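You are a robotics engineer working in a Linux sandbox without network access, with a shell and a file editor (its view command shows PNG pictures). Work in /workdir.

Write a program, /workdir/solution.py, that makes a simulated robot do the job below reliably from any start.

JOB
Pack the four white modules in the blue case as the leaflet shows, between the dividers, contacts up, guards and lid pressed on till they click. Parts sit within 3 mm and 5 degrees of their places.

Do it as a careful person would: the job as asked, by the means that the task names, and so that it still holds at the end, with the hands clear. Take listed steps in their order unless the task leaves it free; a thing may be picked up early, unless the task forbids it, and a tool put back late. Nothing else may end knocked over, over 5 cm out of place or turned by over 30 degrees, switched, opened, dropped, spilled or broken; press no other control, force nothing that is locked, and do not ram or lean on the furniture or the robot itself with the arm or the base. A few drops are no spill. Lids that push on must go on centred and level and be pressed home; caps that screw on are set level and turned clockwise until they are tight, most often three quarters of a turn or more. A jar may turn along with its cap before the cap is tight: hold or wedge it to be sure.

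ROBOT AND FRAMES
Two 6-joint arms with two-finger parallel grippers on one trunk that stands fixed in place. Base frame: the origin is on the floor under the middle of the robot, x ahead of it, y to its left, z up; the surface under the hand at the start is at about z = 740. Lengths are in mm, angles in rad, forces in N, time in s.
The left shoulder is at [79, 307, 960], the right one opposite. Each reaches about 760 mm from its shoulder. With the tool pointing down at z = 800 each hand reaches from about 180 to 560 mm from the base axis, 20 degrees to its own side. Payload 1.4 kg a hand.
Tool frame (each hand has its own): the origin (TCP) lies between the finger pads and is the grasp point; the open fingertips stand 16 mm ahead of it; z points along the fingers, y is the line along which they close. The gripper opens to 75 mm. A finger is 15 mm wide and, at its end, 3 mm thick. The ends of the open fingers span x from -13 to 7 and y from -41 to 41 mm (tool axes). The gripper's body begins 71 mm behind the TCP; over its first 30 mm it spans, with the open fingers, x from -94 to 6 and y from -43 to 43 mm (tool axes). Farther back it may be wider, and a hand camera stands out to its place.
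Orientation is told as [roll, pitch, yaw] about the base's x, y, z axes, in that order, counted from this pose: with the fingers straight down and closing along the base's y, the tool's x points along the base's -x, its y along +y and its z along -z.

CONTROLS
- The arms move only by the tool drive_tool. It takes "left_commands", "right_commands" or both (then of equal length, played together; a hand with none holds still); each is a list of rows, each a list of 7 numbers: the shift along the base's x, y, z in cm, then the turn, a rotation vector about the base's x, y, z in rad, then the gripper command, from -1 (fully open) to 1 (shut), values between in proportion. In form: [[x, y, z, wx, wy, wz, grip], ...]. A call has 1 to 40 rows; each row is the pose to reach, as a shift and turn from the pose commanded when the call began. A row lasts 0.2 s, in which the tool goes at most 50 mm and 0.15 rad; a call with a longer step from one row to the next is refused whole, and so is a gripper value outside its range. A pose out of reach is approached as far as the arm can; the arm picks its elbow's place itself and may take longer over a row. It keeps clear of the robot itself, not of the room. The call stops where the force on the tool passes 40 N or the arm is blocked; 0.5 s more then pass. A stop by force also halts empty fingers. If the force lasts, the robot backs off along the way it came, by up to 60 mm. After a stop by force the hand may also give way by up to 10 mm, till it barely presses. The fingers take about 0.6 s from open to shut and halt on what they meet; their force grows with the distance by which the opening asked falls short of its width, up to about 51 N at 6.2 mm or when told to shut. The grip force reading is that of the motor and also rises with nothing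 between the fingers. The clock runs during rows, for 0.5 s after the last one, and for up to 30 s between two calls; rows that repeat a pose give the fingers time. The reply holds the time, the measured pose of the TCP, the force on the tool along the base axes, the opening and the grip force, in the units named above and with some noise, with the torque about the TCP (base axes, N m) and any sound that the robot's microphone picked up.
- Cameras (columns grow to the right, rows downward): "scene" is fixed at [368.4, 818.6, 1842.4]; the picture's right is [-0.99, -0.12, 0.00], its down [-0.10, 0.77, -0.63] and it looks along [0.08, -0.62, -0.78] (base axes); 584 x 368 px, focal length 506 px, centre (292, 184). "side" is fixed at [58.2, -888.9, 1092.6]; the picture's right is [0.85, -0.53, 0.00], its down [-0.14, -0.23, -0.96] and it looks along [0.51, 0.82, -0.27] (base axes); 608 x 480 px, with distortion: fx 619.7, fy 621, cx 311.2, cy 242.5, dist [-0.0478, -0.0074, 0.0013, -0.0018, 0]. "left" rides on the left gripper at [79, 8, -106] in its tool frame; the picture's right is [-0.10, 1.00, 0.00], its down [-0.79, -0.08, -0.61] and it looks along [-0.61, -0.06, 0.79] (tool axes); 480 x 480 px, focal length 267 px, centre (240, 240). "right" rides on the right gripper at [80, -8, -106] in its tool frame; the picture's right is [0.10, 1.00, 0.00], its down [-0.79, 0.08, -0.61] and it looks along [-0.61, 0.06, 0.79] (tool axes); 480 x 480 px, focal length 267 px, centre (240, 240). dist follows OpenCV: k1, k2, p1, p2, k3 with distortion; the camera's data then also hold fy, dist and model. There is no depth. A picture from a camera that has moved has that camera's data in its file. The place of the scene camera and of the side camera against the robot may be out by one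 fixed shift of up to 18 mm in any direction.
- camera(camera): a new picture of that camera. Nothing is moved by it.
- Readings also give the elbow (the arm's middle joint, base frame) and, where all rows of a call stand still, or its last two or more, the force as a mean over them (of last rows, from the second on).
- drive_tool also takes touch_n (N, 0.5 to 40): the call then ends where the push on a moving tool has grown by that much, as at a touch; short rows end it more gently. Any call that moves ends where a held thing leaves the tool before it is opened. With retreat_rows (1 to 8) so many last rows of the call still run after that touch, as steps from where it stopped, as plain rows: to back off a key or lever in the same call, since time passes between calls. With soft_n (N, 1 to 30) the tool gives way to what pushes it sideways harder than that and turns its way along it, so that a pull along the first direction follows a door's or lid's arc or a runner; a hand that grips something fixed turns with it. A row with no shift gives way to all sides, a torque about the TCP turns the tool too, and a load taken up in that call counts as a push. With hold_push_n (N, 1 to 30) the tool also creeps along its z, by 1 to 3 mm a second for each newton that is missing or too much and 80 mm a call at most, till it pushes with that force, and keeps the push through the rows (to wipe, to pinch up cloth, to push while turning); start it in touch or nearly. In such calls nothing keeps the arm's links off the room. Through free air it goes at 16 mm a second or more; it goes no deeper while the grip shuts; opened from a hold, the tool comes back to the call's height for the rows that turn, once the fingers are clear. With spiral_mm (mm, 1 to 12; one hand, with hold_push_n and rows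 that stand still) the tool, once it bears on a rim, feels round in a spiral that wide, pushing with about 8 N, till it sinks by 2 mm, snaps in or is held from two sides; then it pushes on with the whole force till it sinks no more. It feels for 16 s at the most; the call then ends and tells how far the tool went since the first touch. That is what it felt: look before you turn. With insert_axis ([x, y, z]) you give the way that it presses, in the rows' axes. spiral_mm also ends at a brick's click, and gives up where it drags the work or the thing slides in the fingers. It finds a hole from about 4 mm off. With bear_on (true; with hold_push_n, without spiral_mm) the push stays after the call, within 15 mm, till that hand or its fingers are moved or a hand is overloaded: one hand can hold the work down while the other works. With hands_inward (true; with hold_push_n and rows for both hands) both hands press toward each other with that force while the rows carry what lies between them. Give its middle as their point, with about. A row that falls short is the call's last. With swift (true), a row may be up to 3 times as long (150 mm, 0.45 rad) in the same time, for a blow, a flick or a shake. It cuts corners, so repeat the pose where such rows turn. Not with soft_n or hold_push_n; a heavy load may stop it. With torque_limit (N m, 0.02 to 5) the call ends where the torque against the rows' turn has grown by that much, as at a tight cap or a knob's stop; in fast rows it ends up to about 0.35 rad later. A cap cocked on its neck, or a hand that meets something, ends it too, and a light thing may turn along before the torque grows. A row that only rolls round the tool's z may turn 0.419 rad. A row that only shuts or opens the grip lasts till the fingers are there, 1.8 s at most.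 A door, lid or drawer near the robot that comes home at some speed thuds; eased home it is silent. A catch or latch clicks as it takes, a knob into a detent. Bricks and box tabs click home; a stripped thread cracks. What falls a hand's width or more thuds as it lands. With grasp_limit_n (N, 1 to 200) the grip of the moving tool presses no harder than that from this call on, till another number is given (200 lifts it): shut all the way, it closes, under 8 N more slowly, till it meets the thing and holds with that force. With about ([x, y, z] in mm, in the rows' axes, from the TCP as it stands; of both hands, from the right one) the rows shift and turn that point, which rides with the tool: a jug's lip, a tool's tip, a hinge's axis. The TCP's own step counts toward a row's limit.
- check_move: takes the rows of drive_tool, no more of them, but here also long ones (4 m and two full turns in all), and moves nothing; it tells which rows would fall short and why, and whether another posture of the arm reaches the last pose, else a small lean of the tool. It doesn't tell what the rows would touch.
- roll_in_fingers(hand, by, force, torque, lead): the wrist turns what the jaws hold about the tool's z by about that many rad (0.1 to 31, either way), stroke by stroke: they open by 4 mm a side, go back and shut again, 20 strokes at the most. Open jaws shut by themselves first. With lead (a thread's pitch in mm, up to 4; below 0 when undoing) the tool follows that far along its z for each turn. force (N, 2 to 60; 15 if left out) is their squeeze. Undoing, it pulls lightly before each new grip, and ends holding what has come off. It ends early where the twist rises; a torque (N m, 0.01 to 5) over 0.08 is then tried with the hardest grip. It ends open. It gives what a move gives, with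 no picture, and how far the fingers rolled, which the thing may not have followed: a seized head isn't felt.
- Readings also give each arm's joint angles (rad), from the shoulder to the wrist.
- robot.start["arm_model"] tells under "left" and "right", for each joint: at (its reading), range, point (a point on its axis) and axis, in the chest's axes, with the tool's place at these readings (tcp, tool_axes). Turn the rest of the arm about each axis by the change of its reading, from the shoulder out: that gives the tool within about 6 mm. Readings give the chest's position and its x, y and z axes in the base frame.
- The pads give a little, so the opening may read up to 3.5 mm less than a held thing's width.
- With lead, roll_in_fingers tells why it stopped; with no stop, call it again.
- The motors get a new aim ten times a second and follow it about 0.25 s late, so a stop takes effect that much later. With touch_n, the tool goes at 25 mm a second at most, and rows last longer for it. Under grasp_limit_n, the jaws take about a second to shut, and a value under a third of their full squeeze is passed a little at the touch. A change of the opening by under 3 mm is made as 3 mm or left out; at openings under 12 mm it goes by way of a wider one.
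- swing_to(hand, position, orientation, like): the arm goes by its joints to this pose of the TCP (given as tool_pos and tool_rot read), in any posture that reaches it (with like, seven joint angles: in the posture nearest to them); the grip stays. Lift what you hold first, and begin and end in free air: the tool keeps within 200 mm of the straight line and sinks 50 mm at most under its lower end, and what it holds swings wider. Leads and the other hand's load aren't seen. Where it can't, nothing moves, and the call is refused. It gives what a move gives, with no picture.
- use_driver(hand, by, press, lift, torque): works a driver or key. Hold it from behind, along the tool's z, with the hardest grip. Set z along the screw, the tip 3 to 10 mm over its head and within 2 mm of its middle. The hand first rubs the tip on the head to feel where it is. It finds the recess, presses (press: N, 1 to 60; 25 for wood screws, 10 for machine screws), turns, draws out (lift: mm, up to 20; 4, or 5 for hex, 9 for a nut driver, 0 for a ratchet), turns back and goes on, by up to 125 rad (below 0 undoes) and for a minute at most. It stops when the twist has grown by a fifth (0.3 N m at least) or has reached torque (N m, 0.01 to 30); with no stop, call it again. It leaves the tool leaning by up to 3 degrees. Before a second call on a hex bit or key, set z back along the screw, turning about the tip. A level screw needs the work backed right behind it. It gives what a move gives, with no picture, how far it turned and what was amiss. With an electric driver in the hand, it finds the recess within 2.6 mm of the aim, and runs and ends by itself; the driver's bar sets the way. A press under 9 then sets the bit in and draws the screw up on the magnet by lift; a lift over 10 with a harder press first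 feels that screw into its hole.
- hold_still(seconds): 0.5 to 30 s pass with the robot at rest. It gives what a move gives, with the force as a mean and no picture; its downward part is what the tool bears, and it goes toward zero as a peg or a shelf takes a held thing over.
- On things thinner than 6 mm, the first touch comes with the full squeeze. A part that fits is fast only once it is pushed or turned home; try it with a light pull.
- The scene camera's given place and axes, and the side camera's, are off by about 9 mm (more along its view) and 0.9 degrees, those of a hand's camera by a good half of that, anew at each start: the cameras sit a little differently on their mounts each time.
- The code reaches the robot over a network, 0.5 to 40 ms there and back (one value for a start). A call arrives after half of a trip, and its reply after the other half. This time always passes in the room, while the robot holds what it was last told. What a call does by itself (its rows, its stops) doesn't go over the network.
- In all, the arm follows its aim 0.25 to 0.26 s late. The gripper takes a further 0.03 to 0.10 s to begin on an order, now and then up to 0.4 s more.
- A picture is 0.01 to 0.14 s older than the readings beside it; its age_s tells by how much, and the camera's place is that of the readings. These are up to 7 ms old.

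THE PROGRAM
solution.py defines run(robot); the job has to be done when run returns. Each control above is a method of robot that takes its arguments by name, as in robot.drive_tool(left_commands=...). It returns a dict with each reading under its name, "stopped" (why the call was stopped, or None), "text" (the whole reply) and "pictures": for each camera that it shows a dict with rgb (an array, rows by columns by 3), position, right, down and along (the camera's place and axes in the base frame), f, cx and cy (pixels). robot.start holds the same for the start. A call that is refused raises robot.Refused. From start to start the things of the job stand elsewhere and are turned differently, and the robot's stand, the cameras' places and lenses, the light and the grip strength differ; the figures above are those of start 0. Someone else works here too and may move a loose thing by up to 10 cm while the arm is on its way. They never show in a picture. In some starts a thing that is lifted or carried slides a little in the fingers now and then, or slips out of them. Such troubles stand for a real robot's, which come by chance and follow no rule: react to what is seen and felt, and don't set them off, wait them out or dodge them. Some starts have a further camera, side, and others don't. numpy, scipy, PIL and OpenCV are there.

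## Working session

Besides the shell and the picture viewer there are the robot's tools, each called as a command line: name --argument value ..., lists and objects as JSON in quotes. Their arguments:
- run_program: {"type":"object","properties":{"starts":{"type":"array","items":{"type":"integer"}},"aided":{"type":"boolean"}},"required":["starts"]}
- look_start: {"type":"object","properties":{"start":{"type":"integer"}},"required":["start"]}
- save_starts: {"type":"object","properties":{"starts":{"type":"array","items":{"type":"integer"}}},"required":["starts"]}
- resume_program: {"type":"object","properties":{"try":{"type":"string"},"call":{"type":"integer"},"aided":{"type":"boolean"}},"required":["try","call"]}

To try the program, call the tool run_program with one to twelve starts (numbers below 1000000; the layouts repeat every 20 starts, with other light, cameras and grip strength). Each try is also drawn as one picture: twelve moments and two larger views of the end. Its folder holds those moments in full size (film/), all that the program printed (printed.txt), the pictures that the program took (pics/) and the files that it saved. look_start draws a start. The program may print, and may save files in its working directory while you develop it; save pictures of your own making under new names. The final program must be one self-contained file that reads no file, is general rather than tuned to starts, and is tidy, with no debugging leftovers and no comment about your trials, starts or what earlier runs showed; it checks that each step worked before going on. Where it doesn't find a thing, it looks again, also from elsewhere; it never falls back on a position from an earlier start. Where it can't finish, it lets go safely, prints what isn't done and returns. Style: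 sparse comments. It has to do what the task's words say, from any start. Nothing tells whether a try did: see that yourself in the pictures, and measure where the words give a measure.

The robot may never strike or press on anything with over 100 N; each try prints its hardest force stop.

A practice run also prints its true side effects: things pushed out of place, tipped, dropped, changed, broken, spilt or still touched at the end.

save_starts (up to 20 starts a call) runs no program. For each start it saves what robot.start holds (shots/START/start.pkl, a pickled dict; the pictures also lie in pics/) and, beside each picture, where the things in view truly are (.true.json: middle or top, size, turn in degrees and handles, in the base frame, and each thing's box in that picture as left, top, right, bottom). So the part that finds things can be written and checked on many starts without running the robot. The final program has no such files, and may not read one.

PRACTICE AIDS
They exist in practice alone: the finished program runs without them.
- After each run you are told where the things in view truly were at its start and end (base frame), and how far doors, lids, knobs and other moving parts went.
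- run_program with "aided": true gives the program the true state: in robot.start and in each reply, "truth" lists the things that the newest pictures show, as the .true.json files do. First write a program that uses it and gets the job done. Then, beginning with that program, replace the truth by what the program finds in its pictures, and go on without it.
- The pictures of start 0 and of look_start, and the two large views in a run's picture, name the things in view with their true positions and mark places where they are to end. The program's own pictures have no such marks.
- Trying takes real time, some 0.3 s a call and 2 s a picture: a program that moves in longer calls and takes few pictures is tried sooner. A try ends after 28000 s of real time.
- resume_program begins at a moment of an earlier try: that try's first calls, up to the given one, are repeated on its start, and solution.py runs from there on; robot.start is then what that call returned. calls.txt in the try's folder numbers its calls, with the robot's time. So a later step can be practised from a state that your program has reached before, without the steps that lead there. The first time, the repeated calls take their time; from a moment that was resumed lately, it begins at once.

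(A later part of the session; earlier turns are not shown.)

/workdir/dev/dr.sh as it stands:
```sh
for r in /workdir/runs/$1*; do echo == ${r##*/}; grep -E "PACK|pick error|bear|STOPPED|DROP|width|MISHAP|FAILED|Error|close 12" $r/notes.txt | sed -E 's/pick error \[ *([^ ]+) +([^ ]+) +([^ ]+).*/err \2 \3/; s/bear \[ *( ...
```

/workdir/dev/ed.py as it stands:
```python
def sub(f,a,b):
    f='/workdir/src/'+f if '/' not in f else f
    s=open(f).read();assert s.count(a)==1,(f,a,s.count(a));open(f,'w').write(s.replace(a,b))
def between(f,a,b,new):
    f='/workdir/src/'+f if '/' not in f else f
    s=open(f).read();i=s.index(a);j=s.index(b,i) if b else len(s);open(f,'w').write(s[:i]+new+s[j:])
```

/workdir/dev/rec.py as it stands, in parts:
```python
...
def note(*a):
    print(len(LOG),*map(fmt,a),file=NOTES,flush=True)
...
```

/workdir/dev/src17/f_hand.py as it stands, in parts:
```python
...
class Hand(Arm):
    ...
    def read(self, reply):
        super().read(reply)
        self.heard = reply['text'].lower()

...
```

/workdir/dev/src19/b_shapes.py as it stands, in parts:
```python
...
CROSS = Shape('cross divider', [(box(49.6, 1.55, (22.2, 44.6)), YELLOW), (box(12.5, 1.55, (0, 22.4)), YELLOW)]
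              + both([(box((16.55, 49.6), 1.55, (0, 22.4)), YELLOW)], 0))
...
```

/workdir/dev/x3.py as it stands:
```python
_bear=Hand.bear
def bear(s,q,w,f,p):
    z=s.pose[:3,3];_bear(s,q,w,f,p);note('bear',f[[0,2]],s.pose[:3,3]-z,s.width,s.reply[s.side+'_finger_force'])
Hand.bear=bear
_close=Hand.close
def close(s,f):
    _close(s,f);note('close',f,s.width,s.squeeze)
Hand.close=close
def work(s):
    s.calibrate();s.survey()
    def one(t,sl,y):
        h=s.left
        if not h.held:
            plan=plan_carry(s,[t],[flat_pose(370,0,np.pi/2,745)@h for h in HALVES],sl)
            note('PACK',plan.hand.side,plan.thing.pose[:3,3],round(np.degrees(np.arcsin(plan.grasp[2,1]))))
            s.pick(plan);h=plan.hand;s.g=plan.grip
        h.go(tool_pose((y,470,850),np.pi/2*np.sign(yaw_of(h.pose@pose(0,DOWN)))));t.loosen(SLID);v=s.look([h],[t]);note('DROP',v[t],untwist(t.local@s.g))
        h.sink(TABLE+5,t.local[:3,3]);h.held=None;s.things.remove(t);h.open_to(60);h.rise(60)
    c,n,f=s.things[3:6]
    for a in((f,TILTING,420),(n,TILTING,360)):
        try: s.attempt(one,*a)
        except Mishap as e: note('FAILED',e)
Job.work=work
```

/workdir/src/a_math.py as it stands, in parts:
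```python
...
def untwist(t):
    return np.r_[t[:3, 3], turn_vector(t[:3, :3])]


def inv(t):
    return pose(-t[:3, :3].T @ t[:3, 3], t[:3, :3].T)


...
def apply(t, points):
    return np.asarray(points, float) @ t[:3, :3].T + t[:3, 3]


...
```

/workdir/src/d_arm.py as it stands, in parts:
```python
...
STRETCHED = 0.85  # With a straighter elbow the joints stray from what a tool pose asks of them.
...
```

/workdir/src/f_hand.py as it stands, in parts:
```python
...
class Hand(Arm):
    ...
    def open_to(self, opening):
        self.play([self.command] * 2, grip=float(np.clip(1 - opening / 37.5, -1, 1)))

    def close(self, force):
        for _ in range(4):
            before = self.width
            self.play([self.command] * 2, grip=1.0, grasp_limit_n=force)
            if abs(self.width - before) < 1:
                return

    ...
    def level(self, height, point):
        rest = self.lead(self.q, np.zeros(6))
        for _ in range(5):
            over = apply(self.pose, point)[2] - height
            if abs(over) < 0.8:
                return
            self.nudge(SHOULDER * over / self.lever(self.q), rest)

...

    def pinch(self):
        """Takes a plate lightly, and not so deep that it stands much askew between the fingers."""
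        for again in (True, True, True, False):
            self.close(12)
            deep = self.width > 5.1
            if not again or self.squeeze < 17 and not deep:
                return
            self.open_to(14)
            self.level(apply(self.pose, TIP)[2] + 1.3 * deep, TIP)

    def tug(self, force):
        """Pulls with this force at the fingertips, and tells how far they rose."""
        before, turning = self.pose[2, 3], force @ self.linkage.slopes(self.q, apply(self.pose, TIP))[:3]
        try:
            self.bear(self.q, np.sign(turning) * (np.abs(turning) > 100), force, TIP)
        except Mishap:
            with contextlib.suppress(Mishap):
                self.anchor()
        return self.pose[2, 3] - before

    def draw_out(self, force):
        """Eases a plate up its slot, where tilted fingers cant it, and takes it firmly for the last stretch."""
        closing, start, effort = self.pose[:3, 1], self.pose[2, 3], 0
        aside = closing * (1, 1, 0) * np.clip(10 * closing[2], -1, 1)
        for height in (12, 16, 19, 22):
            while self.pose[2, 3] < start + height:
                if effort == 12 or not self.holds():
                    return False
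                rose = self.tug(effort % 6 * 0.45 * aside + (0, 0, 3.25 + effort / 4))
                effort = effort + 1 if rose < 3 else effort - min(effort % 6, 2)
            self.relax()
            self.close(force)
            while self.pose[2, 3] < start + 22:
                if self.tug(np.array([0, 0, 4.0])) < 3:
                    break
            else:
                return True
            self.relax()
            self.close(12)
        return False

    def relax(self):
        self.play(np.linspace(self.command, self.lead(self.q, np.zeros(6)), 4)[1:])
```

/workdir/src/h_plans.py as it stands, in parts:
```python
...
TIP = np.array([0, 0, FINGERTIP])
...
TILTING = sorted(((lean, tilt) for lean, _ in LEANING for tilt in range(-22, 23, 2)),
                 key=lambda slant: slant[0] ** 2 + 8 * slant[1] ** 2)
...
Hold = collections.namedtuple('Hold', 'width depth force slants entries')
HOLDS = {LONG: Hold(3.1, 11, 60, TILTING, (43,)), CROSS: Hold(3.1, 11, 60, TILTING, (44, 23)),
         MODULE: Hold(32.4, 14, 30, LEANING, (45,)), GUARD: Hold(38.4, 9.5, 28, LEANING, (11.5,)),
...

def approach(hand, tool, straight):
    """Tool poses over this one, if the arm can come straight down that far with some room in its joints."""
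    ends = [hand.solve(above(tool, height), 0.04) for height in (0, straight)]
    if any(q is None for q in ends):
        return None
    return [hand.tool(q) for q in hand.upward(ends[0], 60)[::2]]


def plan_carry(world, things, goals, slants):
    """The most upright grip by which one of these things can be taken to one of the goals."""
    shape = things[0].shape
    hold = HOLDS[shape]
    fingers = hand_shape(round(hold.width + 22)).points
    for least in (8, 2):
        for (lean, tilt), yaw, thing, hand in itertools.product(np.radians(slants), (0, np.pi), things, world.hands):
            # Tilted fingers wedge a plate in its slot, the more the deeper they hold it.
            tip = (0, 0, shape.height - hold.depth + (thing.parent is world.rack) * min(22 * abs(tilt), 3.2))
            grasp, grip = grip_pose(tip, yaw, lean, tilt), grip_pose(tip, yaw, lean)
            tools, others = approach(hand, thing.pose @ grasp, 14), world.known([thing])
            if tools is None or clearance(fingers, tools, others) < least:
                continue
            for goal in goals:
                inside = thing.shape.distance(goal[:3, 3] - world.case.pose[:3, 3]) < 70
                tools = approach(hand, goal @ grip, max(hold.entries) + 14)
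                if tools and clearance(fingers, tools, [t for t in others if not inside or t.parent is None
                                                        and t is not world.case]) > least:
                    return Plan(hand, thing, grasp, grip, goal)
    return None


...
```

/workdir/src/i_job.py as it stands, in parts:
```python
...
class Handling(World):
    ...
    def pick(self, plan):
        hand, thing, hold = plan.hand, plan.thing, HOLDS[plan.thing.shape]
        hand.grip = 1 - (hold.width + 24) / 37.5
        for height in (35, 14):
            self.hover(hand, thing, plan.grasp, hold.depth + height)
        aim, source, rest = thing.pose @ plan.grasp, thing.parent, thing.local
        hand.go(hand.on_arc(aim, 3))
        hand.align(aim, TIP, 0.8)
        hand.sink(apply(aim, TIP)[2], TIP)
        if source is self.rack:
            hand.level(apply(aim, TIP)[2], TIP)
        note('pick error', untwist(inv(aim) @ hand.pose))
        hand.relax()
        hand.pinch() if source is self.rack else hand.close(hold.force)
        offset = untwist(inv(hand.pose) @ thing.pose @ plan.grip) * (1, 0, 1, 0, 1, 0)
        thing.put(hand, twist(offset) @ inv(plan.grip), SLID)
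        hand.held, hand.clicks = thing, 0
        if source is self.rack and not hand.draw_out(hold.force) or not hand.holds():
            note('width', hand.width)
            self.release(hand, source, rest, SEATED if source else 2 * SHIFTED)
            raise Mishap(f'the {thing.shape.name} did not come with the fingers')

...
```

```bash
cd /workdir && for r in runs/027_*; do echo $r; grep " T " $r/notes.txt | cut -d' ' -f3- | paste -sd'|' | fold -w 4000; done
```

```text
runs/027_start121
2.3/26 60:2.3/26 60:2.3/26 200:2.3/26 60:2.3/26|2.5/20 60:2.5/20 60:2.3/20 200:2.3/20 60:2.3/19|2.7/11 60:2.7/10 60:2.7/11 200:2.7/10 60:2.7/10|2.7/12 60:2.2/50|2.5/17 60:2.5/17 60:2.5/17 200:2.5/17 60:2.5/17|2.7/12 60:2.2/50|2.7/12 60:2.2/50|2.3/27 200:2.3/27 200:2.3/27 60:2.3/28 200:2.3/28|2.3/25 200:2.3/25 200:2.3/25 60:2.3/25 200:2.3/24|2.5/19 200:2.5/19 200:2.5/19 60:2.5/19 200:2.5/19|2.3/22 200:2.3/22 200:2.3/22 60:2.3/22 200:2.3/22|2.3/23 200:2.3/24 200:2.3/23 60:2.3/23 200:2.3/23|2.7/12 200:2.7/12 200:2.7/12 60:2.7/12 200:2.7/12|2.7/12 200:2.2/50|2.7/11 60:2.2/50|2.7/12 60:2.2/50|2.7/12 60:2.2/50|2.7/11 60:2.2/50|2.7/12 60:2.2/50|2.7/11 60:2.2/50|2.5/28 60:2.3/27 12:2.3/27 60:2.3/28 12:2.3/27 60:2.3/27|2.5/24 60:2.5/23 30:2.3/31 60:2.2/50|2.7/11 60:2.2/50|2.5/16 60:2.5/16 30:2.3/31 60:2.2/50|2.3/27 60:2.3/28 30:2.3/27 60:2.3/27 20:2.3/28 60:2.3/27|2.5/22 60:2.5/23 30:2.3/31 60:2.2/50|2.5/23 60:2.5/23 30:2.3/31 60:2.2/50|2.5/23 60:2.5/23 30:2.3/31 60:2.2/50|2.7/12 25:2.5/24 40:2.2/50|2.7/11 25:2.5/24 40:2.2/50|2.7/12 25:2.5/24 40:2.2/50|2.7/12 25:2.5/24 40:2.2/50|2.5/23 25:2.5/23 40:2.2/50|2.5/16 25:2.5/26 40:2.2/50|2.5/27 25:2.5/26 40:2.2/50|2.5/26 60:2.5/26 0.96:2.5/26 60:2.5/26 0.93:3.1/1 60:2.2/51|2.3/28 60:2.3/28 0.96:2.3/28 60:2.3/28 0.93:3.1/1 60:2.2/50|2.5/18 60:2.5/17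 0.96:2.5/17 60:2.5/18 0.93:3.1/0 60:2.2/50|2.7/12 60:2.2/50|2.3/28 60:2.3/28 0.96:2.3/27 60:2.3/28 0.93:2.9/1 60:2.2/50|2.7/12 60:2.2/50|2.7/12 60:2.2/50|2.5/18 60:2.5/18 5:2.5/18 60:2.5/18 5:2.5/18 60:2.5/18|2.5/20 60:2.5/20 5:2.5/19 60:2.5/20 5:2.5/19 60:2.5/19|2.5/17 60:2.5/17 5:2.5/17 60:2.5/17 5:2.5/17 60:2.5/17|2.3/28 60:2.3/28 5:2.3/27 60:2.3/28 5:2.3/28 60:2.3/28|2.3/23 60:2.3/23 5:2.3/22 60:2.3/23 5:2.3/23 60:2.3/23|2.7/11 60:2.7/12 5:2.9/8 60:2.2/50|2.7/11 60:2.2/50
runs/027_start124
2.3/23 60:2.3/23 60:2.3/23 200:2.3/23 60:2.3/24|2.3/24 60:2.3/24 60:2.3/24 200:2.3/24 60:2.3/24|2.5/18 60:2.5/19 60:2.5/19 200:2.5/19 60:2.5/19|2.5/21 60:2.5/23 60:2.5/22 200:2.5/22 60:2.5/22|2.5/19 60:2.5/18 60:2.5/18 200:2.5/18 60:2.5/18|2.7/12 60:2.1/50|2.7/11 60:2.1/50|2.7/12 200:2.1/50|2.7/12 200:2.1/50|2.7/12 200:2.1/50|2.7/12 200:2.1/50|2.7/12 200:2.1/50|2.3/26 200:2.3/25 200:2.3/26 60:2.3/25 200:2.3/25|2.3/24 200:2.3/25 200:2.3/24 60:2.3/24 200:2.3/24|2.3/24 60:2.3/24 12:2.3/24 60:2.3/24 12:2.3/24 60:2.3/23|2.3/24 60:2.3/24 12:2.3/24 60:2.3/24 12:2.3/24 60:2.3/24|2.3/24 60:2.3/24 12:2.3/23 60:2.3/24 12:2.3/24 60:2.3/24|2.5/19 60:2.5/19 12:2.5/20 60:2.5/19 12:2.5/19 60:2.5/19|2.5/22 60:2.5/22 12:2.5/23 60:2.5/22 12:2.5/22 60:2.5/22|2.5/18 60:2.5/19 12:2.5/18 60:2.5/19 12:2.5/19 60:2.5/19|2.7/12 60:2.1/50|2.7/12 60:2.1/50|2.7/12 60:2.1/50|2.7/12 60:2.1/50|2.3/25 60:2.3/25 30:2.3/31 60:2.1/50|2.7/12 60:2.1/50|2.7/11 60:2.1/50|2.7/12 60:2.1/50|2.7/12 25:2.3/24 40:2.1/50|2.7/12 25:2.3/24 40:2.1/50|2.3/25 25:2.3/26 40:2.1/50|2.7/11 25:2.3/24 40:2.1/50|2.7/12 25:2.3/24 40:2.1/50|2.7/12 25:2.3/24 40:2.1/51|2.7/11 25:2.3/24 40:2.1/50|2.7/12 60:2.1/50|2.7/12 60:2.1/50|2.7/12 60:2.1/50|2.7/12 60:2.1/50|2.7/12 60:2.1/50|2.7/12 60:2.1/50|2.7/12 60:2.1/50|2.3/25 60:2.3/25 5:2.3/26 60:2.3/26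 5:2.3/25 60:2.3/25|2.3/24 60:2.3/25 5:2.3/24 60:2.3/24 5:2.3/25 60:2.3/24|2.3/24 60:2.3/23 5:2.3/23 60:2.3/23 5:2.3/24 60:2.3/24|2.5/19 60:2.5/19 5:2.5/19 60:2.5/20 5:2.5/19 60:2.5/18|2.5/22 60:2.5/22 5:2.5/22 60:2.5/23 5:2.5/22 60:2.5/23|2.3/24 60:2.3/24 5:2.3/24 60:2.3/24 5:2.3/24 60:2.3/24|2.3/24 60:2.3/23 5:2.3/24 60:2.3/24 5:2.3/23 60:2.3/24
```

```bash
cd /workdir && cat > /tmp/e.py <<'EOF'
exec(open('/workdir/dev/ed.py').read())
between('f_hand.py','    def pinch(self):','    def tug(self, force):','''    def pinch(self, height):
        """Takes a plate lightly with the fingertips at this height, or higher if it stands much askew between them."""
        for opening in (14, 17.5, 15, 18.5, 16, None):
            self.level(height, TIP)
            self.relax()
            self.close(12)
            askew = self.width > 5.5
            if not opening or self.squeeze < 17 and not askew and abs(apply(self.pose, TIP)[2] - height) < 2:
                return
            height += 1.3 * askew
            self.open_to(opening)

''')
sub('f_hand.py','''            self.relax()
            self.close(force)
''','''            self.relax()
            # The gripper skips a small change of its order, so the squeeze is raised in steps.
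            for step in (25, force, 30, force):
                if self.squeeze < 38:
                    self.close(step)
''')
sub('i_job.py','''        if source is self.rack:
            hand.level(apply(aim, TIP)[2], TIP)
        note('pick error', untwist(inv(aim) @ hand.pose))
        hand.relax()
        hand.pinch() if source is self.rack else hand.close(hold.force)
''','''        if source is self.rack:
            hand.pinch(apply(aim, TIP)[2])
        else:
            hand.relax()
            hand.close(hold.force)
        note('pick error', untwist(inv(aim) @ hand.pose), hand.q[2])
''')
sub('h_plans.py','Hold(3.1, 11, 60, TILTING, (43,)), CROSS: Hold(3.1, 11, 60,','Hold(3.1, 11, 40, TILTING, (43,)), CROSS: Hold(3.1, 11, 40,')
sub('h_plans.py','''def approach(hand, tool, straight):''','''def approach(hand, tool, straight, bend=0.0):''')
sub('h_plans.py','''    if any(q is None for q in ends):''','''    if any(q is None or q[2] < bend for q in ends):''')
sub('h_plans.py','''    for least in (8, 2):''','''    for least, bend in ((8, STRETCHED), (8, 0.7), (8, 0), (2, 0)):''')
sub('h_plans.py','approach(hand, thing.pose @ grasp, 14), world','approach(hand, thing.pose @ grasp, 14, bend), world')
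EOF
python3 /tmp/e.py && python3 dev/build.py x3.py,rec.py
```

```text
(no output)
```

run_program --starts '[114,99,120,121,124,132,136,138]' --aided true

```text
start 114: the program ran to its end; ended at 194 s after 123 calls; force stops 0; side effects: none; picture: runs/028_start114/film.png
truly, at the start (base frame, mm): transit case middle [560.0, -101.0, 764.0], turned -86.0 degrees; long divider middle [595.0, 180.0, 771.0], turned -90.0 degrees; long divider middle [640.0, 180.0, 771.0], turned -90.0 degrees; cross divider middle [550.0, 180.0, 771.0], turned -90.0 degrees; white module middle [383.0, -234.0, 772.0], turned 0.0 degrees; white module middle [478.0, -304.0, 772.0], turned -23.0 degrees; white module middle [381.0, -419.0, 772.0], turned 3.0 degrees; white module middle [410.0, -506.0, 772.0], turned 2.0 degrees; contact guard middle [400.0, -11.0, 746.0], turned 9.0 degrees; contact guard middle [543.0, 65.0, 746.0], turned 4.0 degrees; contact guard middle [379.0, 114.0, 746.0], turned -26.0 degrees; contact guard middle [426.0, 238.0, 746.0], turned -176.0 degrees; case lid middle [633.0, -367.0, 773.0], turned -107.0 degrees
truly, at the end (base frame, mm): transit case middle [560.0, -101.0, 764.0], turned -86.0 degrees; long divider middle [365.0, 458.0, 741.0], turned -90.0 degrees; long divider middle [414.0, 465.0, 741.0], turned -89.0 degrees; cross divider middle [550.0, 180.0, 771.0], turned -90.0 degrees; white module middle [383.0, -234.0, 772.0], turned 0.0 degrees; white module middle [478.0, -304.0, 772.0], turned -23.0 degrees; white module middle [381.0, -419.0, 772.0], turned 3.0 degrees; white module middle [410.0, -506.0, 772.0], turned 2.0 degrees; contact guard middle [400.0, -11.0, 746.0], turned 9.0 degrees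; contact guard middle [543.0, 65.0, 746.0], turned 4.0 degrees; contact guard middle [379.0, 114.0, 746.0], turned -26.0 degrees; contact guard middle [426.0, 238.0, 746.0], turned -176.0 degrees; case lid middle [633.0, -367.0, 773.0], turned -107.0 degrees

start 99: the program ran to its end; ended at 184 s after 110 calls; force stops 0; side effects: none; picture: runs/028_start99/film.png
truly, at the start (base frame, mm): transit case middle [540.0, -85.0, 764.0], turned -83.0 degrees; long divider middle [595.0, 180.0, 771.0], turned -90.0 degrees; long divider middle [640.0, 180.0, 771.0], turned -90.0 degrees; cross divider middle [550.0, 180.0, 771.0], turned -90.0 degrees; white module middle [420.0, -258.0, 772.0], turned -33.0 degrees; white module middle [497.0, -340.0, 772.0], turned -1.0 degrees; white module middle [479.0, -414.0, 772.0], turned -10.0 degrees; white module middle [529.0, -493.0, 772.0], turned 14.0 degrees; contact guard middle [385.0, -18.0, 746.0], turned 11.0 degrees; contact guard middle [412.0, 93.0, 746.0], turned 15.0 degrees; contact guard middle [407.0, 230.0, 746.0], turned 7.0 degrees; contact guard middle [461.0, 299.0, 746.0], turned 8.0 degrees; case lid middle [673.0, -381.0, 773.0], turned -80.0 degrees
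truly, at the end (base frame, mm): transit case middle [540.0, -85.0, 764.0], turned -83.0 degrees; long divider middle [356.0, 461.0, 741.0], turned -88.0 degrees; long divider middle [407.0, 465.0, 741.0], turned -89.0 degrees; cross divider middle [550.0, 180.0, 771.0], turned -90.0 degrees; white module middle [420.0, -258.0, 772.0], turned -33.0 degrees; white module middle [497.0, -340.0, 772.0], turned -1.0 degrees; white module middle [479.0, -414.0, 772.0], turned -10.0 degrees; white module middle [529.0, -493.0, 772.0], turned 14.0 degrees; contact guard middle [385.0, -18.0, 746.0], turned 11.0 degrees; contact guard middle [412.0, 93.0, 746.0], turned 15.0 degrees; contact guard middle [407.0, 230.0, 746.0], turned 7.0 degrees; contact guard middle [461.0, 299.0, 746.0], turned 8.0 degrees; case lid middle [673.0, -381.0, 773.0], turned -80.0 degrees

start 120: the program ran to its end; ended at 161 s after 99 calls; force stops 0; side effects: none; picture: runs/028_start120/film.png
truly, at the start (base frame, mm): transit case middle [572.0, -127.0, 764.0], turned -23.0 degrees; long divider middle [595.0, 180.0, 771.0], turned -90.0 degrees; long divider middle [640.0, 180.0, 771.0], turned -90.0 degrees; cross divider middle [550.0, 180.0, 771.0], turned -90.0 degrees; white module middle [418.0, -283.0, 772.0], turned 10.0 degrees; white module middle [461.0, -351.0, 772.0], turned -2.0 degrees; white module middle [453.0, -411.0, 772.0], turned -12.0 degrees; white module middle [453.0, -525.0, 772.0], turned 14.0 degrees; contact guard middle [510.0, 27.0, 746.0], turned 35.0 degrees; contact guard middle [407.0, 44.0, 746.0], turned 127.0 degrees; contact guard middle [370.0, 199.0, 746.0], turned -29.0 degrees; contact guard middle [401.0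, 320.0, 746.0], turned 12.0 degrees; case lid middle [612.0, -422.0, 773.0], turned -97.0 degrees
truly, at the end (base frame, mm): transit case middle [572.0, -127.0, 764.0], turned -23.0 degrees; long divider middle [353.0, 461.0, 741.0], turned -89.0 degrees; long divider middle [421.0, 469.0, 741.0], turned -92.0 degrees; cross divider middle [550.0, 180.0, 771.0], turned -90.0 degrees; white module middle [418.0, -283.0, 772.0], turned 10.0 degrees; white module middle [461.0, -351.0, 772.0], turned -2.0 degrees; white module middle [453.0, -411.0, 772.0], turned -12.0 degrees; white module middle [453.0, -525.0, 772.0], turned 14.0 degrees; contact guard middle [510.0, 27.0, 746.0], turned 35.0 degrees; contact guard middle [407.0, 44.0, 746.0], turned 127.0 degrees; contact guard middle [370.0, 199.0, 746.0], turned -29.0 degrees; contact guard middle [401.0, 320.0, 746.0], turned 12.0 degrees; case lid middle [612.0, -422.0, 773.0], turned -97.0 degrees

start 121: the program ran to its end; ended at 196 s after 125 calls; force stops 0; side effects: none; picture: runs/028_start121/film.png
truly, at the start (base frame, mm): transit case middle [585.0, -105.0, 764.0], turned -152.0 degrees; long divider middle [595.0, 180.0, 771.0], turned -90.0 degrees; long divider middle [640.0, 180.0, 771.0], turned -90.0 degrees; cross divider middle [550.0, 180.0, 771.0], turned -90.0 degrees; white module middle [389.0, -211.0, 772.0], turned 7.0 degrees; white module middle [439.0, -289.0, 772.0], turned 3.0 degrees; white module middle [417.0, -394.0, 772.0], turned -6.0 degrees; white module middle [445.0, -466.0, 772.0], turned 26.0 degrees; contact guard middle [384.0, -20.0, 746.0], turned -27.0 degrees; contact guard middle [373.0, 119.0, 746.0], turned -115.0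 degrees; contact guard middle [454.0, 205.0, 746.0], turned 10.0 degrees; contact guard middle [355.0, 236.0, 746.0], turned -11.0 degrees; case lid middle [602.0, -377.0, 773.0], turned -93.0 degrees
truly, at the end (base frame, mm): transit case middle [585.0, -105.0, 764.0], turned -152.0 degrees; long divider middle [378.0, 457.0, 741.0], turned -93.0 degrees; long divider middle [426.0, 450.0, 741.0], turned -92.0 degrees; cross divider middle [550.0, 180.0, 771.0], turned -90.0 degrees; white module middle [389.0, -211.0, 772.0], turned 7.0 degrees; white module middle [439.0, -289.0, 772.0], turned 3.0 degrees; white module middle [417.0, -394.0, 772.0], turned -6.0 degrees; white module middle [445.0, -466.0, 772.0], turned 26.0 degrees; contact guard middle [384.0, -20.0, 746.0], turned -27.0 degrees; contact guard middle [373.0, 119.0, 746.0], turned -115.0 degrees; contact guard middle [454.0, 205.0, 746.0], turned 10.0 degrees; contact guard middle [355.0, 236.0, 746.0], turned -11.0 degrees; case lid middle [602.0, -377.0, 773.0], turned -93.0 degrees

start 124: the program ran to its end; ended at 171 s after 108 calls; force stops 0; side effects: none; picture: runs/028_start124/film.png
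truly, at the start (base frame, mm): transit case middle [572.0, -44.0, 764.0], turned -10.0 degrees; long divider middle [595.0, 230.0, 771.0], turned -90.0 degrees; long divider middle [640.0, 230.0, 771.0], turned -90.0 degrees; cross divider middle [550.0, 230.0, 771.0], turned -90.0 degrees; white module middle [492.0, -210.0, 772.0], turned 36.0 degrees; white module middle [465.0, -291.0, 772.0], turned -2.0 degrees; white module middle [483.0, -342.0, 772.0], turned 4.0 degrees; white module middle [537.0, -478.0, 772.0], turned -19.0 degrees; contact guard middle [387.0, 67.0, 746.0], turned 3.0 degrees; contact guard middle [402.0, 205.0, 746.0], turned -6.0 degrees; contact guard middle [404.0, 274.0, 746.0], turned 21.0 degrees; contact guard middle [385.0, 348.0, 746.0], turned -28.0 degrees; case lid middle [612.0, -278.0, 773.0], turned -90.0 degrees
truly, at the end (base frame, mm): transit case middle [572.0, -44.0, 764.0], turned -10.0 degrees; long divider middle [337.0, 461.0, 741.0], turned -91.0 degrees; long divider middle [431.0, 469.0, 741.0], turned -88.0 degrees; cross divider middle [550.0, 230.0, 771.0], turned -90.0 degrees; white module middle [492.0, -210.0, 772.0], turned 36.0 degrees; white module middle [465.0, -291.0, 772.0], turned -2.0 degrees; white module middle [483.0, -342.0, 772.0], turned 4.0 degrees; white module middle [537.0, -478.0, 772.0], turned -19.0 degrees; contact guard middle [387.0, 67.0, 746.0], turned 3.0 degrees; contact guard middle [402.0, 205.0, 746.0], turned -6.0 degrees; contact guard middle [404.0, 274.0, 746.0], turned 21.0 degrees; contact guard middle [384.0, 346.0, 746.0], turned -30.0 degrees; case lid middle [612.0, -278.0, 773.0], turned -90.0 degrees

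start 132: the program ran to its end; ended at 224 s after 139 calls; force stops 0; side effects: none; picture: runs/028_start132/film.png
truly, at the start (base frame, mm): transit case middle [572.0, -113.0, 764.0], turned -42.0 degrees; long divider middle [595.0, 180.0, 771.0], turned -90.0 degrees; long divider middle [640.0, 180.0, 771.0], turned -90.0 degrees; cross divider middle [550.0, 180.0, 771.0], turned -90.0 degrees; white module middle [368.0, -207.0, 772.0], turned -10.0 degrees; white module middle [415.0, -344.0, 772.0], turned 11.0 degrees; white module middle [419.0, -414.0, 772.0], turned -8.0 degrees; white module middle [462.0, -504.0, 772.0], turned 78.0 degrees; contact guard middle [406.0, 50.0, 746.0], turned -16.0 degrees; contact guard middle [359.0, 117.0, 746.0], turned -5.0 degrees; contact guard middle [404.0, 188.0, 746.0], turned 0.0 degrees; contact guard middle [529.0, 293.0, 746.0], turned 6.0 degrees; case lid middle [603.0, -395.0, 773.0], turned -92.0 degrees
truly, at the end (base frame, mm): transit case middle [572.0, -113.0, 764.0], turned -42.0 degrees; long divider middle [355.0, 455.0, 741.0], turned -89.0 degrees; long divider middle [416.0, 461.0, 741.0], turned -91.0 degrees; cross divider middle [550.0, 180.0, 771.0], turned -90.0 degrees; white module middle [368.0, -207.0, 772.0], turned -10.0 degrees; white module middle [415.0, -344.0, 772.0], turned 11.0 degrees; white module middle [419.0, -414.0, 772.0], turned -8.0 degrees; white module middle [462.0, -504.0, 772.0], turned 78.0 degrees; contact guard middle [406.0, 50.0, 746.0], turned -16.0 degrees; contact guard middle [359.0, 117.0, 746.0], turned -5.0 degrees; contact guard middle [404.0, 188.0, 746.0], turned 0.0 degrees; contact guard middle [529.0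, 293.0, 746.0], turned 6.0 degrees; case lid middle [603.0, -395.0, 773.0], turned -92.0 degrees

start 136: the program ran to its end; ended at 186 s after 116 calls; force stops 0; side effects: none; picture: runs/028_start136/film.png
truly, at the start (base frame, mm): transit case middle [532.0, -99.0, 764.0], turned -90.0 degrees; long divider middle [595.0, 180.0, 771.0], turned -90.0 degrees; long divider middle [640.0, 180.0, 771.0], turned -90.0 degrees; cross divider middle [550.0, 180.0, 771.0], turned -90.0 degrees; white module middle [543.0, -248.0, 772.0], turned 3.0 degrees; white module middle [429.0, -293.0, 772.0], turned -8.0 degrees; white module middle [460.0, -396.0, 772.0], turned -6.0 degrees; white module middle [429.0, -485.0, 772.0], turned 124.0 degrees; contact guard middle [387.0, -2.0, 746.0], turned -29.0 degrees; contact guard middle [356.0, 134.0, 746.0], turned -38.0 degrees; contact guard middle [347.0, 209.0, 746.0], turned -2.0 degrees; contact guard middle [461.0, 195.0, 746.0], turned 35.0 degrees; case lid middle [700.0, -373.0, 773.0], turned -94.0 degrees
truly, at the end (base frame, mm): transit case middle [532.0, -99.0, 764.0], turned -90.0 degrees; long divider middle [374.0, 471.0, 744.0], turned -89.0 degrees; long divider middle [385.0, 466.0, 741.0], turned -88.0 degrees; cross divider middle [550.0, 180.0, 771.0], turned -90.0 degrees; white module middle [543.0, -248.0, 772.0], turned 3.0 degrees; white module middle [429.0, -293.0, 772.0], turned -8.0 degrees; white module middle [460.0, -396.0, 772.0], turned -6.0 degrees; white module middle [429.0, -485.0, 772.0], turned 124.0 degrees; contact guard middle [387.0, -2.0, 746.0], turned -29.0 degrees; contact guard middle [356.0, 134.0, 746.0], turned -38.0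 degrees; contact guard middle [347.0, 209.0, 746.0], turned -2.0 degrees; contact guard middle [461.0, 195.0, 746.0], turned 35.0 degrees; case lid middle [700.0, -373.0, 773.0], turned -94.0 degrees

start 138: the program ran to its end; ended at 216 s after 135 calls; force stops 0; side effects: none; picture: runs/028_start138/film.png
truly, at the start (base frame, mm): transit case middle [581.0, -82.0, 764.0], turned -161.0 degrees; long divider middle [595.0, 180.0, 771.0], turned -90.0 degrees; long divider middle [640.0, 180.0, 771.0], turned -90.0 degrees; cross divider middle [550.0, 180.0, 771.0], turned -90.0 degrees; white module middle [387.0, -217.0, 772.0], turned -2.0 degrees; white module middle [385.0, -335.0, 772.0], turned -35.0 degrees; white module middle [433.0, -415.0, 772.0], turned -7.0 degrees; white module middle [393.0, -494.0, 772.0], turned -24.0 degrees; contact guard middle [399.0, -44.0, 746.0], turned -34.0 degrees; contact guard middle [381.0, 33.0, 746.0], turned 26.0 degrees; contact guard middle [387.0, 149.0, 746.0], turned -4.0 degrees; contact guard middle [462.0, 285.0, 746.0], turned 168.0 degrees; case lid middle [624.0, -341.0, 773.0], turned -97.0 degrees
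truly, at the end (base frame, mm): transit case middle [581.0, -82.0, 764.0], turned -161.0 degrees; long divider middle [362.0, 472.0, 741.0], turned -91.0 degrees; long divider middle [422.0, 471.0, 741.0], turned -92.0 degrees; cross divider middle [550.0, 180.0, 771.0], turned -90.0 degrees; white module middle [387.0, -217.0, 772.0], turned -2.0 degrees; white module middle [385.0, -335.0, 772.0], turned -35.0 degrees; white module middle [433.0, -415.0, 772.0], turned -7.0 degrees; white module middle [393.0, -494.0, 772.0], turned -24.0 degrees; contact guard middle [399.0, -44.0, 746.0], turned -34.0 degrees; contact guard middle [381.0, 33.0, 746.0], turned 26.0 degrees; contact guard middle [387.0, 149.0, 746.0], turned -4.0 degrees; contact guard middle [462.0, 285.0, 746.0], turned 168.0 degrees; case lid middle [624.0, -341.0, 773.0], turned -97.0 degrees
```

```bash
cd /workdir; sh dev/dr.sh 028; grep -h "close 40" runs/028_*/notes.txt | awk '{printf "%s/%s ", $4,$5}'
```

```text
== 028_start114

PACK left [641.4 170.6 748.3] -20;close 12 4.4 13.8;err 1.8 -1.7;(0.,3.2) 0.7 2.0 w 4.4 14.4;(0.4,3.5) -0.0 2.3 w 4.2 13.7;(0.8,3.7) 0.5 3.6 w 4.2 12.7;(0.,3.2) 0.2 3.9 w 4.1 12.2;(0.,3.2) -0.1 2.5 w 3.9 11.4;(0.,4.) 0.3 1.5 w 2.6 34.6;close 12 2.9 14.0;(0.4,3.5) 2.1 4.2 w 3.1 15.2;(0.,3.2) 1.1 3.8 w 3.2 15.4;(0.,4.) 11.8 15.7 w 2.2 34.5;DROP True [-0.8 -0.1  2.2 -0.0  0.0 -0.  ];
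PACK left [593.5 173.1 748.0] -10;close 12 3.1 26.6;close 12 3.1 14.8;close 12 3.2 15.0;err 2.3 -0.0;(0.,3.2) 0.4 1.2 w 3.2 14.7;(0.4,3.5) 0.1 0.4 w 3.2 14.6;(0.8,3.7) 0.4 0.5 w 3.2 14.6;(1.3,4.) -0.4 2.7 w 3.1 13.9;(1.7,4.2) 0.0 3.2 w 2.9 13.4;(0.8,3.7) -0.5 4.3 w 2.7 12.5;(0.,4.) 0.8 5.5 w 2.4 35.7;(0.,4.) 7.5 11.1 w 2.4 35.7;DROP True [-1.1 -0.4 -0.2 -0.    0.   -0.  ];
== 028_start120

PACK left [634.8 173.2 748.2] -18;close 12 5.1 11.9;err 1.1 1.2;(0.,3.2) 0.5 1.1 w 5.1 11.5;(0.4,3.5) 0.5 0.6 w 5.1 12.3;(0.8,3.7) 0.0 0.1 w 5.1 11.8;(1.2,4.) 0.3 2.6 w 5.1 10.7;STOPPED the arm was blocked;(0.8,3.7) 1.4 5.6 w 4.2 10.0;(0.,4.) 11.8 19.8 w 2.1 51.2;DROP True [ 0.1  0.1  -0.6  0.   -0.    0.  ];
PACK left [593.6 168.8 748.0] -8;close 12 3.2 11.9;err 2.5 1.8;(0.,3.2) 0.9 1.2 w 3.2 11.8;(0.4,3.5) -0.5 4.6 w 2.9 10.7;(0.,3.2) -0.6 4.8 w 2.9 9.7;(0.,3.2) 8.1 13.0 w 2.9 9.6;DROP True [-0.3  0.0 -1.8  0.0  0.0  0.  ];
== 028_start121

PACK left [645.5 189.1 748.3] -20;close 12 5.0 11.3;err 1.2 0.3;(0.,3.2) 0.4 1.9 w 5.2 11.1;(0.4,3.5) 0.1 2.6 w 5.2 11.0;(0.8,3.7) 0.8 2. w 5.0 10.0;(1.2,4.) 1.9 4.7 w 5.2 11.6;(0.4,3.5) -0.2 0.9 w 5.0 11.1;(0.,4.) 0.0 1.0 w 3.1 50.0;close 12 3.6 12.5;(0.8,3.7) 1.3 2.8 w 3.8 13.3;(1.2,4.) 4.4 7.1 w 4.1 15.1;(0.,4.) -0.3 3.9 w 2.2 49.9;(0.,4.) -0.3 2.8 w 2.2 50.0;close 12 2.7 12.9;(0.4,3.5) 7.0 9.1 w 2.7 13.3;DROP True [ 0.5 -0.0  0.9 -0.0 -0.0  0.  ];
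PACK left [597.2 191.2 748.2] -8;close 12 3.2 11.4;close 12 2.5 21.4;close 12 2.7 20.0;close 12 2.9 13.8;err 1.8 -0.9;(0.,3.2) 0.3 1.2 w 2.9 14.0;(0.4,3.5) 0.0 0.1 w 2.9 13.9;(0.8,3.7) 0.0 4.6 w 2.9 13.1;(0.,3.2) -0.7 4.4 w 2.7 12.9;(0.,3.2) -0.1 5.4 w 2.7 12.8;(0.,4.) 7.8 14.5 w 2.2 49.7;DROP True [-1.2 -0.0  1.0  0.0 -0.   -0.  ];
== 028_start124

PACK left [643.4 234.1 748.1] -18;close 12 6.3 22.9;close 12 5.0 12.3;err 0.6 -0.6;(0.,3.2) 0.3 1.0 w 5.0 12.0;(0.4,3.5) 0.0 2.1 w 4.8 11.7;(0.8,3.7) 0.1 3.2 w 4.6 10.2;(0.,3.2) -0.9 2.2 w 4.4 9.8;(0.4,3.5) 0.2 0.6 w 4.4 9.5;(0.8,3.7) 0.1 0.5 w 4.4 9.1;(1.2,4.) 0.3 2.7 w 4.4 10.3;(0.,4.) 0.2 1.4 w 2.7 50.0;close 12 3.1 12.8;(1.7,4.2) 3.1 6.1 w 3.6 13.7;(0.,4.) 11.2 13.4 w 2.1 49.6;DROP True [ 1.6 -0.0  1.4  0.   -0.   -0.  ];
PACK left [598.2 232.3 748.1] -10;close 12 3.1 12.1;err 1.4 0.1;(0.,3.2) 0.4 1.2 w 3.1 12.3;(0.4,3.5) 0.3 0.4 w 3.1 12.1;(0.8,3.7) 0.1 0.1 w 3.1 12.7;(1.3,4.) 0.1 0.8 w 3.1 11.8;(1.7,4.2) -0.0 0.5 w 3.1 12.3;(2.2,4.5) 0.3 2.2 w 3.1 12.0;(0.,4.7) -2.1 4.6 w 2.7 10.5;(0.,4.7) 9.1 16.0 w 2.7 9.5;DROP True [ 0.3 -0.1 -0.1  0.   -0.   -0.  ];
== 028_start132

PACK left [648.8 185.1 748.2] -20;close 12 5.9 13.2;close 12 3.8 13.6;close 12 3.8 23.1;close 12 4.2 12.5;err -0.4 -2.4;(0.,3.2) 0.9 1.9 w 4.2 13.3;(0.4,3.5) 0.4 4.7 w 4.2 13.2;(0.,3.2) 1.1 6.1 w 3.8 11.6;(0.,4.) 1.3 1.6 w 2.4 32.0;close 12 2.8 12.4;(0.,3.2) 2.2 4.6 w 3.1 13.0;(0.,3.2) 0.7 3.1 w 3.1 13.0;(0.,4.) 10.5 18.4 w 2.1 30.6;DROP True [-0.7   0.2   2.9 -0.0 -0.0  0.  ];
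PACK left [605.9  183.3 748.4] -12;close 12 3.8 12.6;err 1.2 0.3;(0.,3.2) 1.0 1.3 w 3.8 13.7;(0.4,3.5) -0.1 -0.0 w 3.8 12.6;(0.8,3.7) 0.4 0.4 w 3.8 12.7;(1.3,4.) 0.2 1.1 w 3.5 11.7;(1.7,4.2) 0.2 5.0 w 3.8 12.4;(0.8,3.7) -0.2 3.5 w 3.5 12.7;(0.,3.2) -1.6 4.4 w 3.1 9.8;(0.,4.) 8.3 14.3 w 2.4 32.3;DROP True [-0.2  0.0 -0.3 -0.   -0.0 -0.  ];
== 028_start136

PACK left [635.5 179.2 748.1] -18;close 12 5.6 11.5;close 12 4.0 12.1;err 1.2 -2.5;(0.,3.2) 1.0 1.6 w 4.0 12.6;(0.4,3.5) 0.1 1.7 w 4.0 11.7;(0.8,3.7) 2.3 4.1 w 4.0 12.4;(0.,3.2) -0.1 1.0 w 4.0 12.6;(0.4,3.5) 1.8 6.2 w 4.0 12.1;(0.,4.) 0.3 1.4 w 2.4 51.6;close 12 2.8 13.2;(0.,3.2) 2.9 4.2 w 2.8 13.4;(0.,3.2) 11.0 13.5 w 2.4 12.5;DROP True [ 0.3  0.3  3.4  0.   -0.0  0.  ];
PACK left [597.4 169.8 748.1] -10;close 12 3.2 9.8;err 1.0 -0.1;(0.,3.2) 0.7 1.3 w 3.2 9.8;(0.4,3.5) -0.2 1.0 w 3.2 10.6;(0.8,3.7) -0.0 2.7 w 3.2 10.0;(1.3,4.) 0.4 2.2 w 3.2 10.1;(1.7,4.2) 1.1 5.2 w 3.6 11.2;(0.,4.) 0.9 5.7 w 2.0 52.3;(0.,4.) 11.3 15.8 w 2.0 51.8;DROP True [ 3.1  0.0  1.1 -0.   -0.0 -0.0];
== 028_start138

PACK left [644.0 168.7  748.2] -20;close 12 5.5 11.6;err 1.4 0.9;(0.,3.2) 1.0 1.4 w 5.5 12.0;(0.4,3.5) 0.4 0.3 w 5.5 12.1;(0.8,3.7) -0.0 0.2 w 5.5 12.1;(1.2,4.) 0.7 3.2 w 5.1 11.8;(0.4,3.5) -0.6 0.0 w 5.1 10.7;(0.8,3.7) 0.0 1.1 w 5.1 10.6;(1.2,4.) 0.6 3.0 w 5.1 10.3;(0.4,3.5) -0.6 0.2 w 5.1 10.5;(0.8,3.7) 0.6 2.8 w 5.1 10.1;(0.,4.) 0.1 1.2 w 3.1 31.3;close 12 3.5 13.0;(1.2,4.) 1.8 2.0 w 3.5 12.2;(1.7,4.2) 2.2 5.5 w 3.9 14.2;(0.,4.) 0.4 3.1 w 2.3 32.1;(0.,4.) -0.0 2.6 w 2.3 31.7;close 12 2.7 12.0;(0.,4.) 11.9 18.1 w 2.3 31.8;DROP True [ 0.1   0.1 -0.1   0.   -0.0  0.  ];
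PACK left [598.8 169.   748.1] -10;close 12 3.5 14.2;close 12 3.1 13.0;err 1.8 0.3;(0.,3.2) 0.5 0.6 w 3.1 13.3;(0.4,3.5) 0.2 0.4 w 3.1 13.2;(0.8,3.7) 0.0 0.1 w 3.1 13.9;(1.3,4.) 0.3 2.5 w 3.1 13.5;(1.7,4.2) -0.0 2.2 w 3.1 12.3;(2.2,4.5) -0.0 3.1 w 3.1 12.5;(1.3,4.) -0.3 3.5 w 3.1 12.9;(0.,4.) 1.2 5.0 w 2.3 32.3;(0.,4.) 6.7 11.4 w 2.3 32.0;DROP True [ 0.3  0.2  0.0  0.0 -0.0  0.  ];
== 028_start99

PACK left [653.6  169.4 748.6] -22;close 12 5.3 12.0;err 0.8 0.8;(0.,3.2) 1.6 1.9 w 5.3 12.5;(0.4,3.5) -0.5 -0.2 w 5.3 11.9;(0.8,3.7) 0.0 1.8 w 5.3 11.9;(1.2,4.) 1.0 4.0 w 5.1 10.6;(0.4,3.5) -0.0 4.0 w 5.1 10.5;(0.,3.2) 0.5 5.0 w 4.6 9.1;(0.,4.) 0.3 1.6 w 2.4 52.1;close 12 2.9 13.1;(0.,3.2) 0.9 4.0 w 2.9 13.0;(0.,4.) 0.2 4.7 w 2.2 52.3;(0.,4.) 9.8 18.0 w 2.2 51.4;DROP True [ 1.5  0.2  0.1 -0.   -0.0 -0.  ];
PACK left [607.6 170.7 748.8] -12;close 12 3.3 23.7;close 12 3.5 12.0;err 0.7 0.1;(0.,3.2) 0.8 0.9 w 3.5 12.1;(0.4,3.5) -0.3 0.1 w 3.5 12.6;(0.8,3.7) 0.5 1.1 w 3.3 12.7;(1.3,4.) -0.1 5.2 w 3.3 11.9;(0.4,3.5) -1.1 3.3 w 3.1 10.8;(0.,3.2) -1.2 2.6 w 3.1 9.4;(0.,4.) 8.0 15.7 w 2.2 52.5;DROP True [ 0.6  -0.0 -0.0  0.   -0.0 -0.  ];
2.70/34.40 2.70/34.60 2.20/34.30 2.20/34.30 2.40/34.90 2.40/35.80 2.10/50.60 2.10/50.80 3.10/50.50 2.20/50.50 2.20/50.10 2.20/49.60 2.70/50.30 2.10/50.30 2.10/50.10 2.40/31.80 2.40/32.20 2.10/30.60 2.10/31.40 2.40/32.20 2.40/32.20 2.40/51.90 2.00/52.10 2.00/51.70 3.50/32.50 3.10/31.00 2.30/32.00 2.30/31.50 2.30/32.30 2.30/32.10 2.30/31.50 2.30/31.40 2.40/51.90 2.20/52.10 2.20/52.00 
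```

```bash
cd /workdir && cat > /tmp/e.py <<'EOF'
exec(open('/workdir/dev/ed.py').read())
sub('f_hand.py','''            for step in (25, force, 30, force):
                if self.squeeze < 38:
''','''            for step in (25, 40, force):
                if self.squeeze < 45:
''')
sub('h_plans.py','Hold(3.1, 11, 40, TILTING, (43,)), CROSS: Hold(3.1, 11, 40,','Hold(3.1, 11, 60, TILTING, (43,)), CROSS: Hold(3.1, 11, 60,')
EOF
python3 /tmp/e.py; (python3 dev/fake.py -r > /tmp/f1.txt 2>&1 &  python3 dev/fake.py -r > /tmp/f2.txt 2>&1; wait); cat /tmp/f1.txt; grep -v " ok " /tmp/f2.txt
```

```text
0 ok gap 17 aside 1 drag 2 blind 0 6s lL0/20 lL0/10 mR8/0 gL8/0 gL24/0
1 ok gap 14 aside 2 drag 2 blind 0 6s lL24/16 lL8/8 mR8/0 gL8/0
2 ok gap 15 aside 2 drag 2 blind 0 6s gL8/0 lL0/18 lL0/8 mR8/0 gL8/0
3 ok gap 14 aside 3 drag 2 blind 0 8s lL8/12 lL8/2 gL8/0
4 ok gap 15 aside 1 drag 2 blind 0 6s lL0/16 lL0/6 mR16/0 mR8/0 gL8/0
5 ok gap 13 aside 2 drag 2 blind 0 8s gL8/0 gL16/2 lL32/15 lL0/12 cL0/2 mR16/0 gL8/0 gL16/0
6 ok gap 15 aside 2 drag 2 blind 0 7s gL8/0 lL8/0 gR16/0
7 ok gap 14 aside 3 drag 2 blind 0 9s gL8/0 lL8/10 lL0/2 mR8/0
8 ok gap 16 aside 2 drag 2 blind 0 7s gL8/0 lL0/18 lL0/8 mR8/0 gL8/0
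9 ok gap 15 aside 2 drag 2 blind 0 8s gL0/8 lL8/16 lL24/5 cL8/0 mR8/0 mR16/0 gR8/0
10 ok gap 13 aside 2 drag 1 blind 0 7s lL0/8
11 AssertionError(Mishap('there is no way to bring the case within reach')) gap 999 aside 0 drag 0 blind 0 1s 
12 ok gap 14 aside 2 drag 2 blind 0 7s lL24/16 lL8/8 mR8/0 gL8/0 gL8/0
13 ok gap 15 aside 2 drag 2 blind 0 8s lL0/8 gL8/0
14 ok gap 10 aside 2 drag 2 blind 0 7s lL0/20 lL16/8 mR16/0 mR8/0 gL8/0 gL24/0
15 ok gap 13 aside 4 drag 2 blind 0 9s gL8/6 lR24/5 lR16/2 cR0/2 mR8/0
16 AssertionError(Mishap('there is no way to bring the lid within reach')) gap 14 aside 2 drag 1 blind 0 5s lL24/16 lL8/8 mR8/0 mR16/0 gL8/0
17 ok gap 15 aside 2 drag 2 blind 0 7s lL8/4 mR8/0
18 ok gap 13 aside 2 drag 2 blind 0 6s gL8/0 lL0/16 lL0/6 gL8/0
19 ok gap 14 aside 2 drag 2 blind 0 5s lL0/20 lL0/10 mR8/0 mR16/0 gL8/0
```

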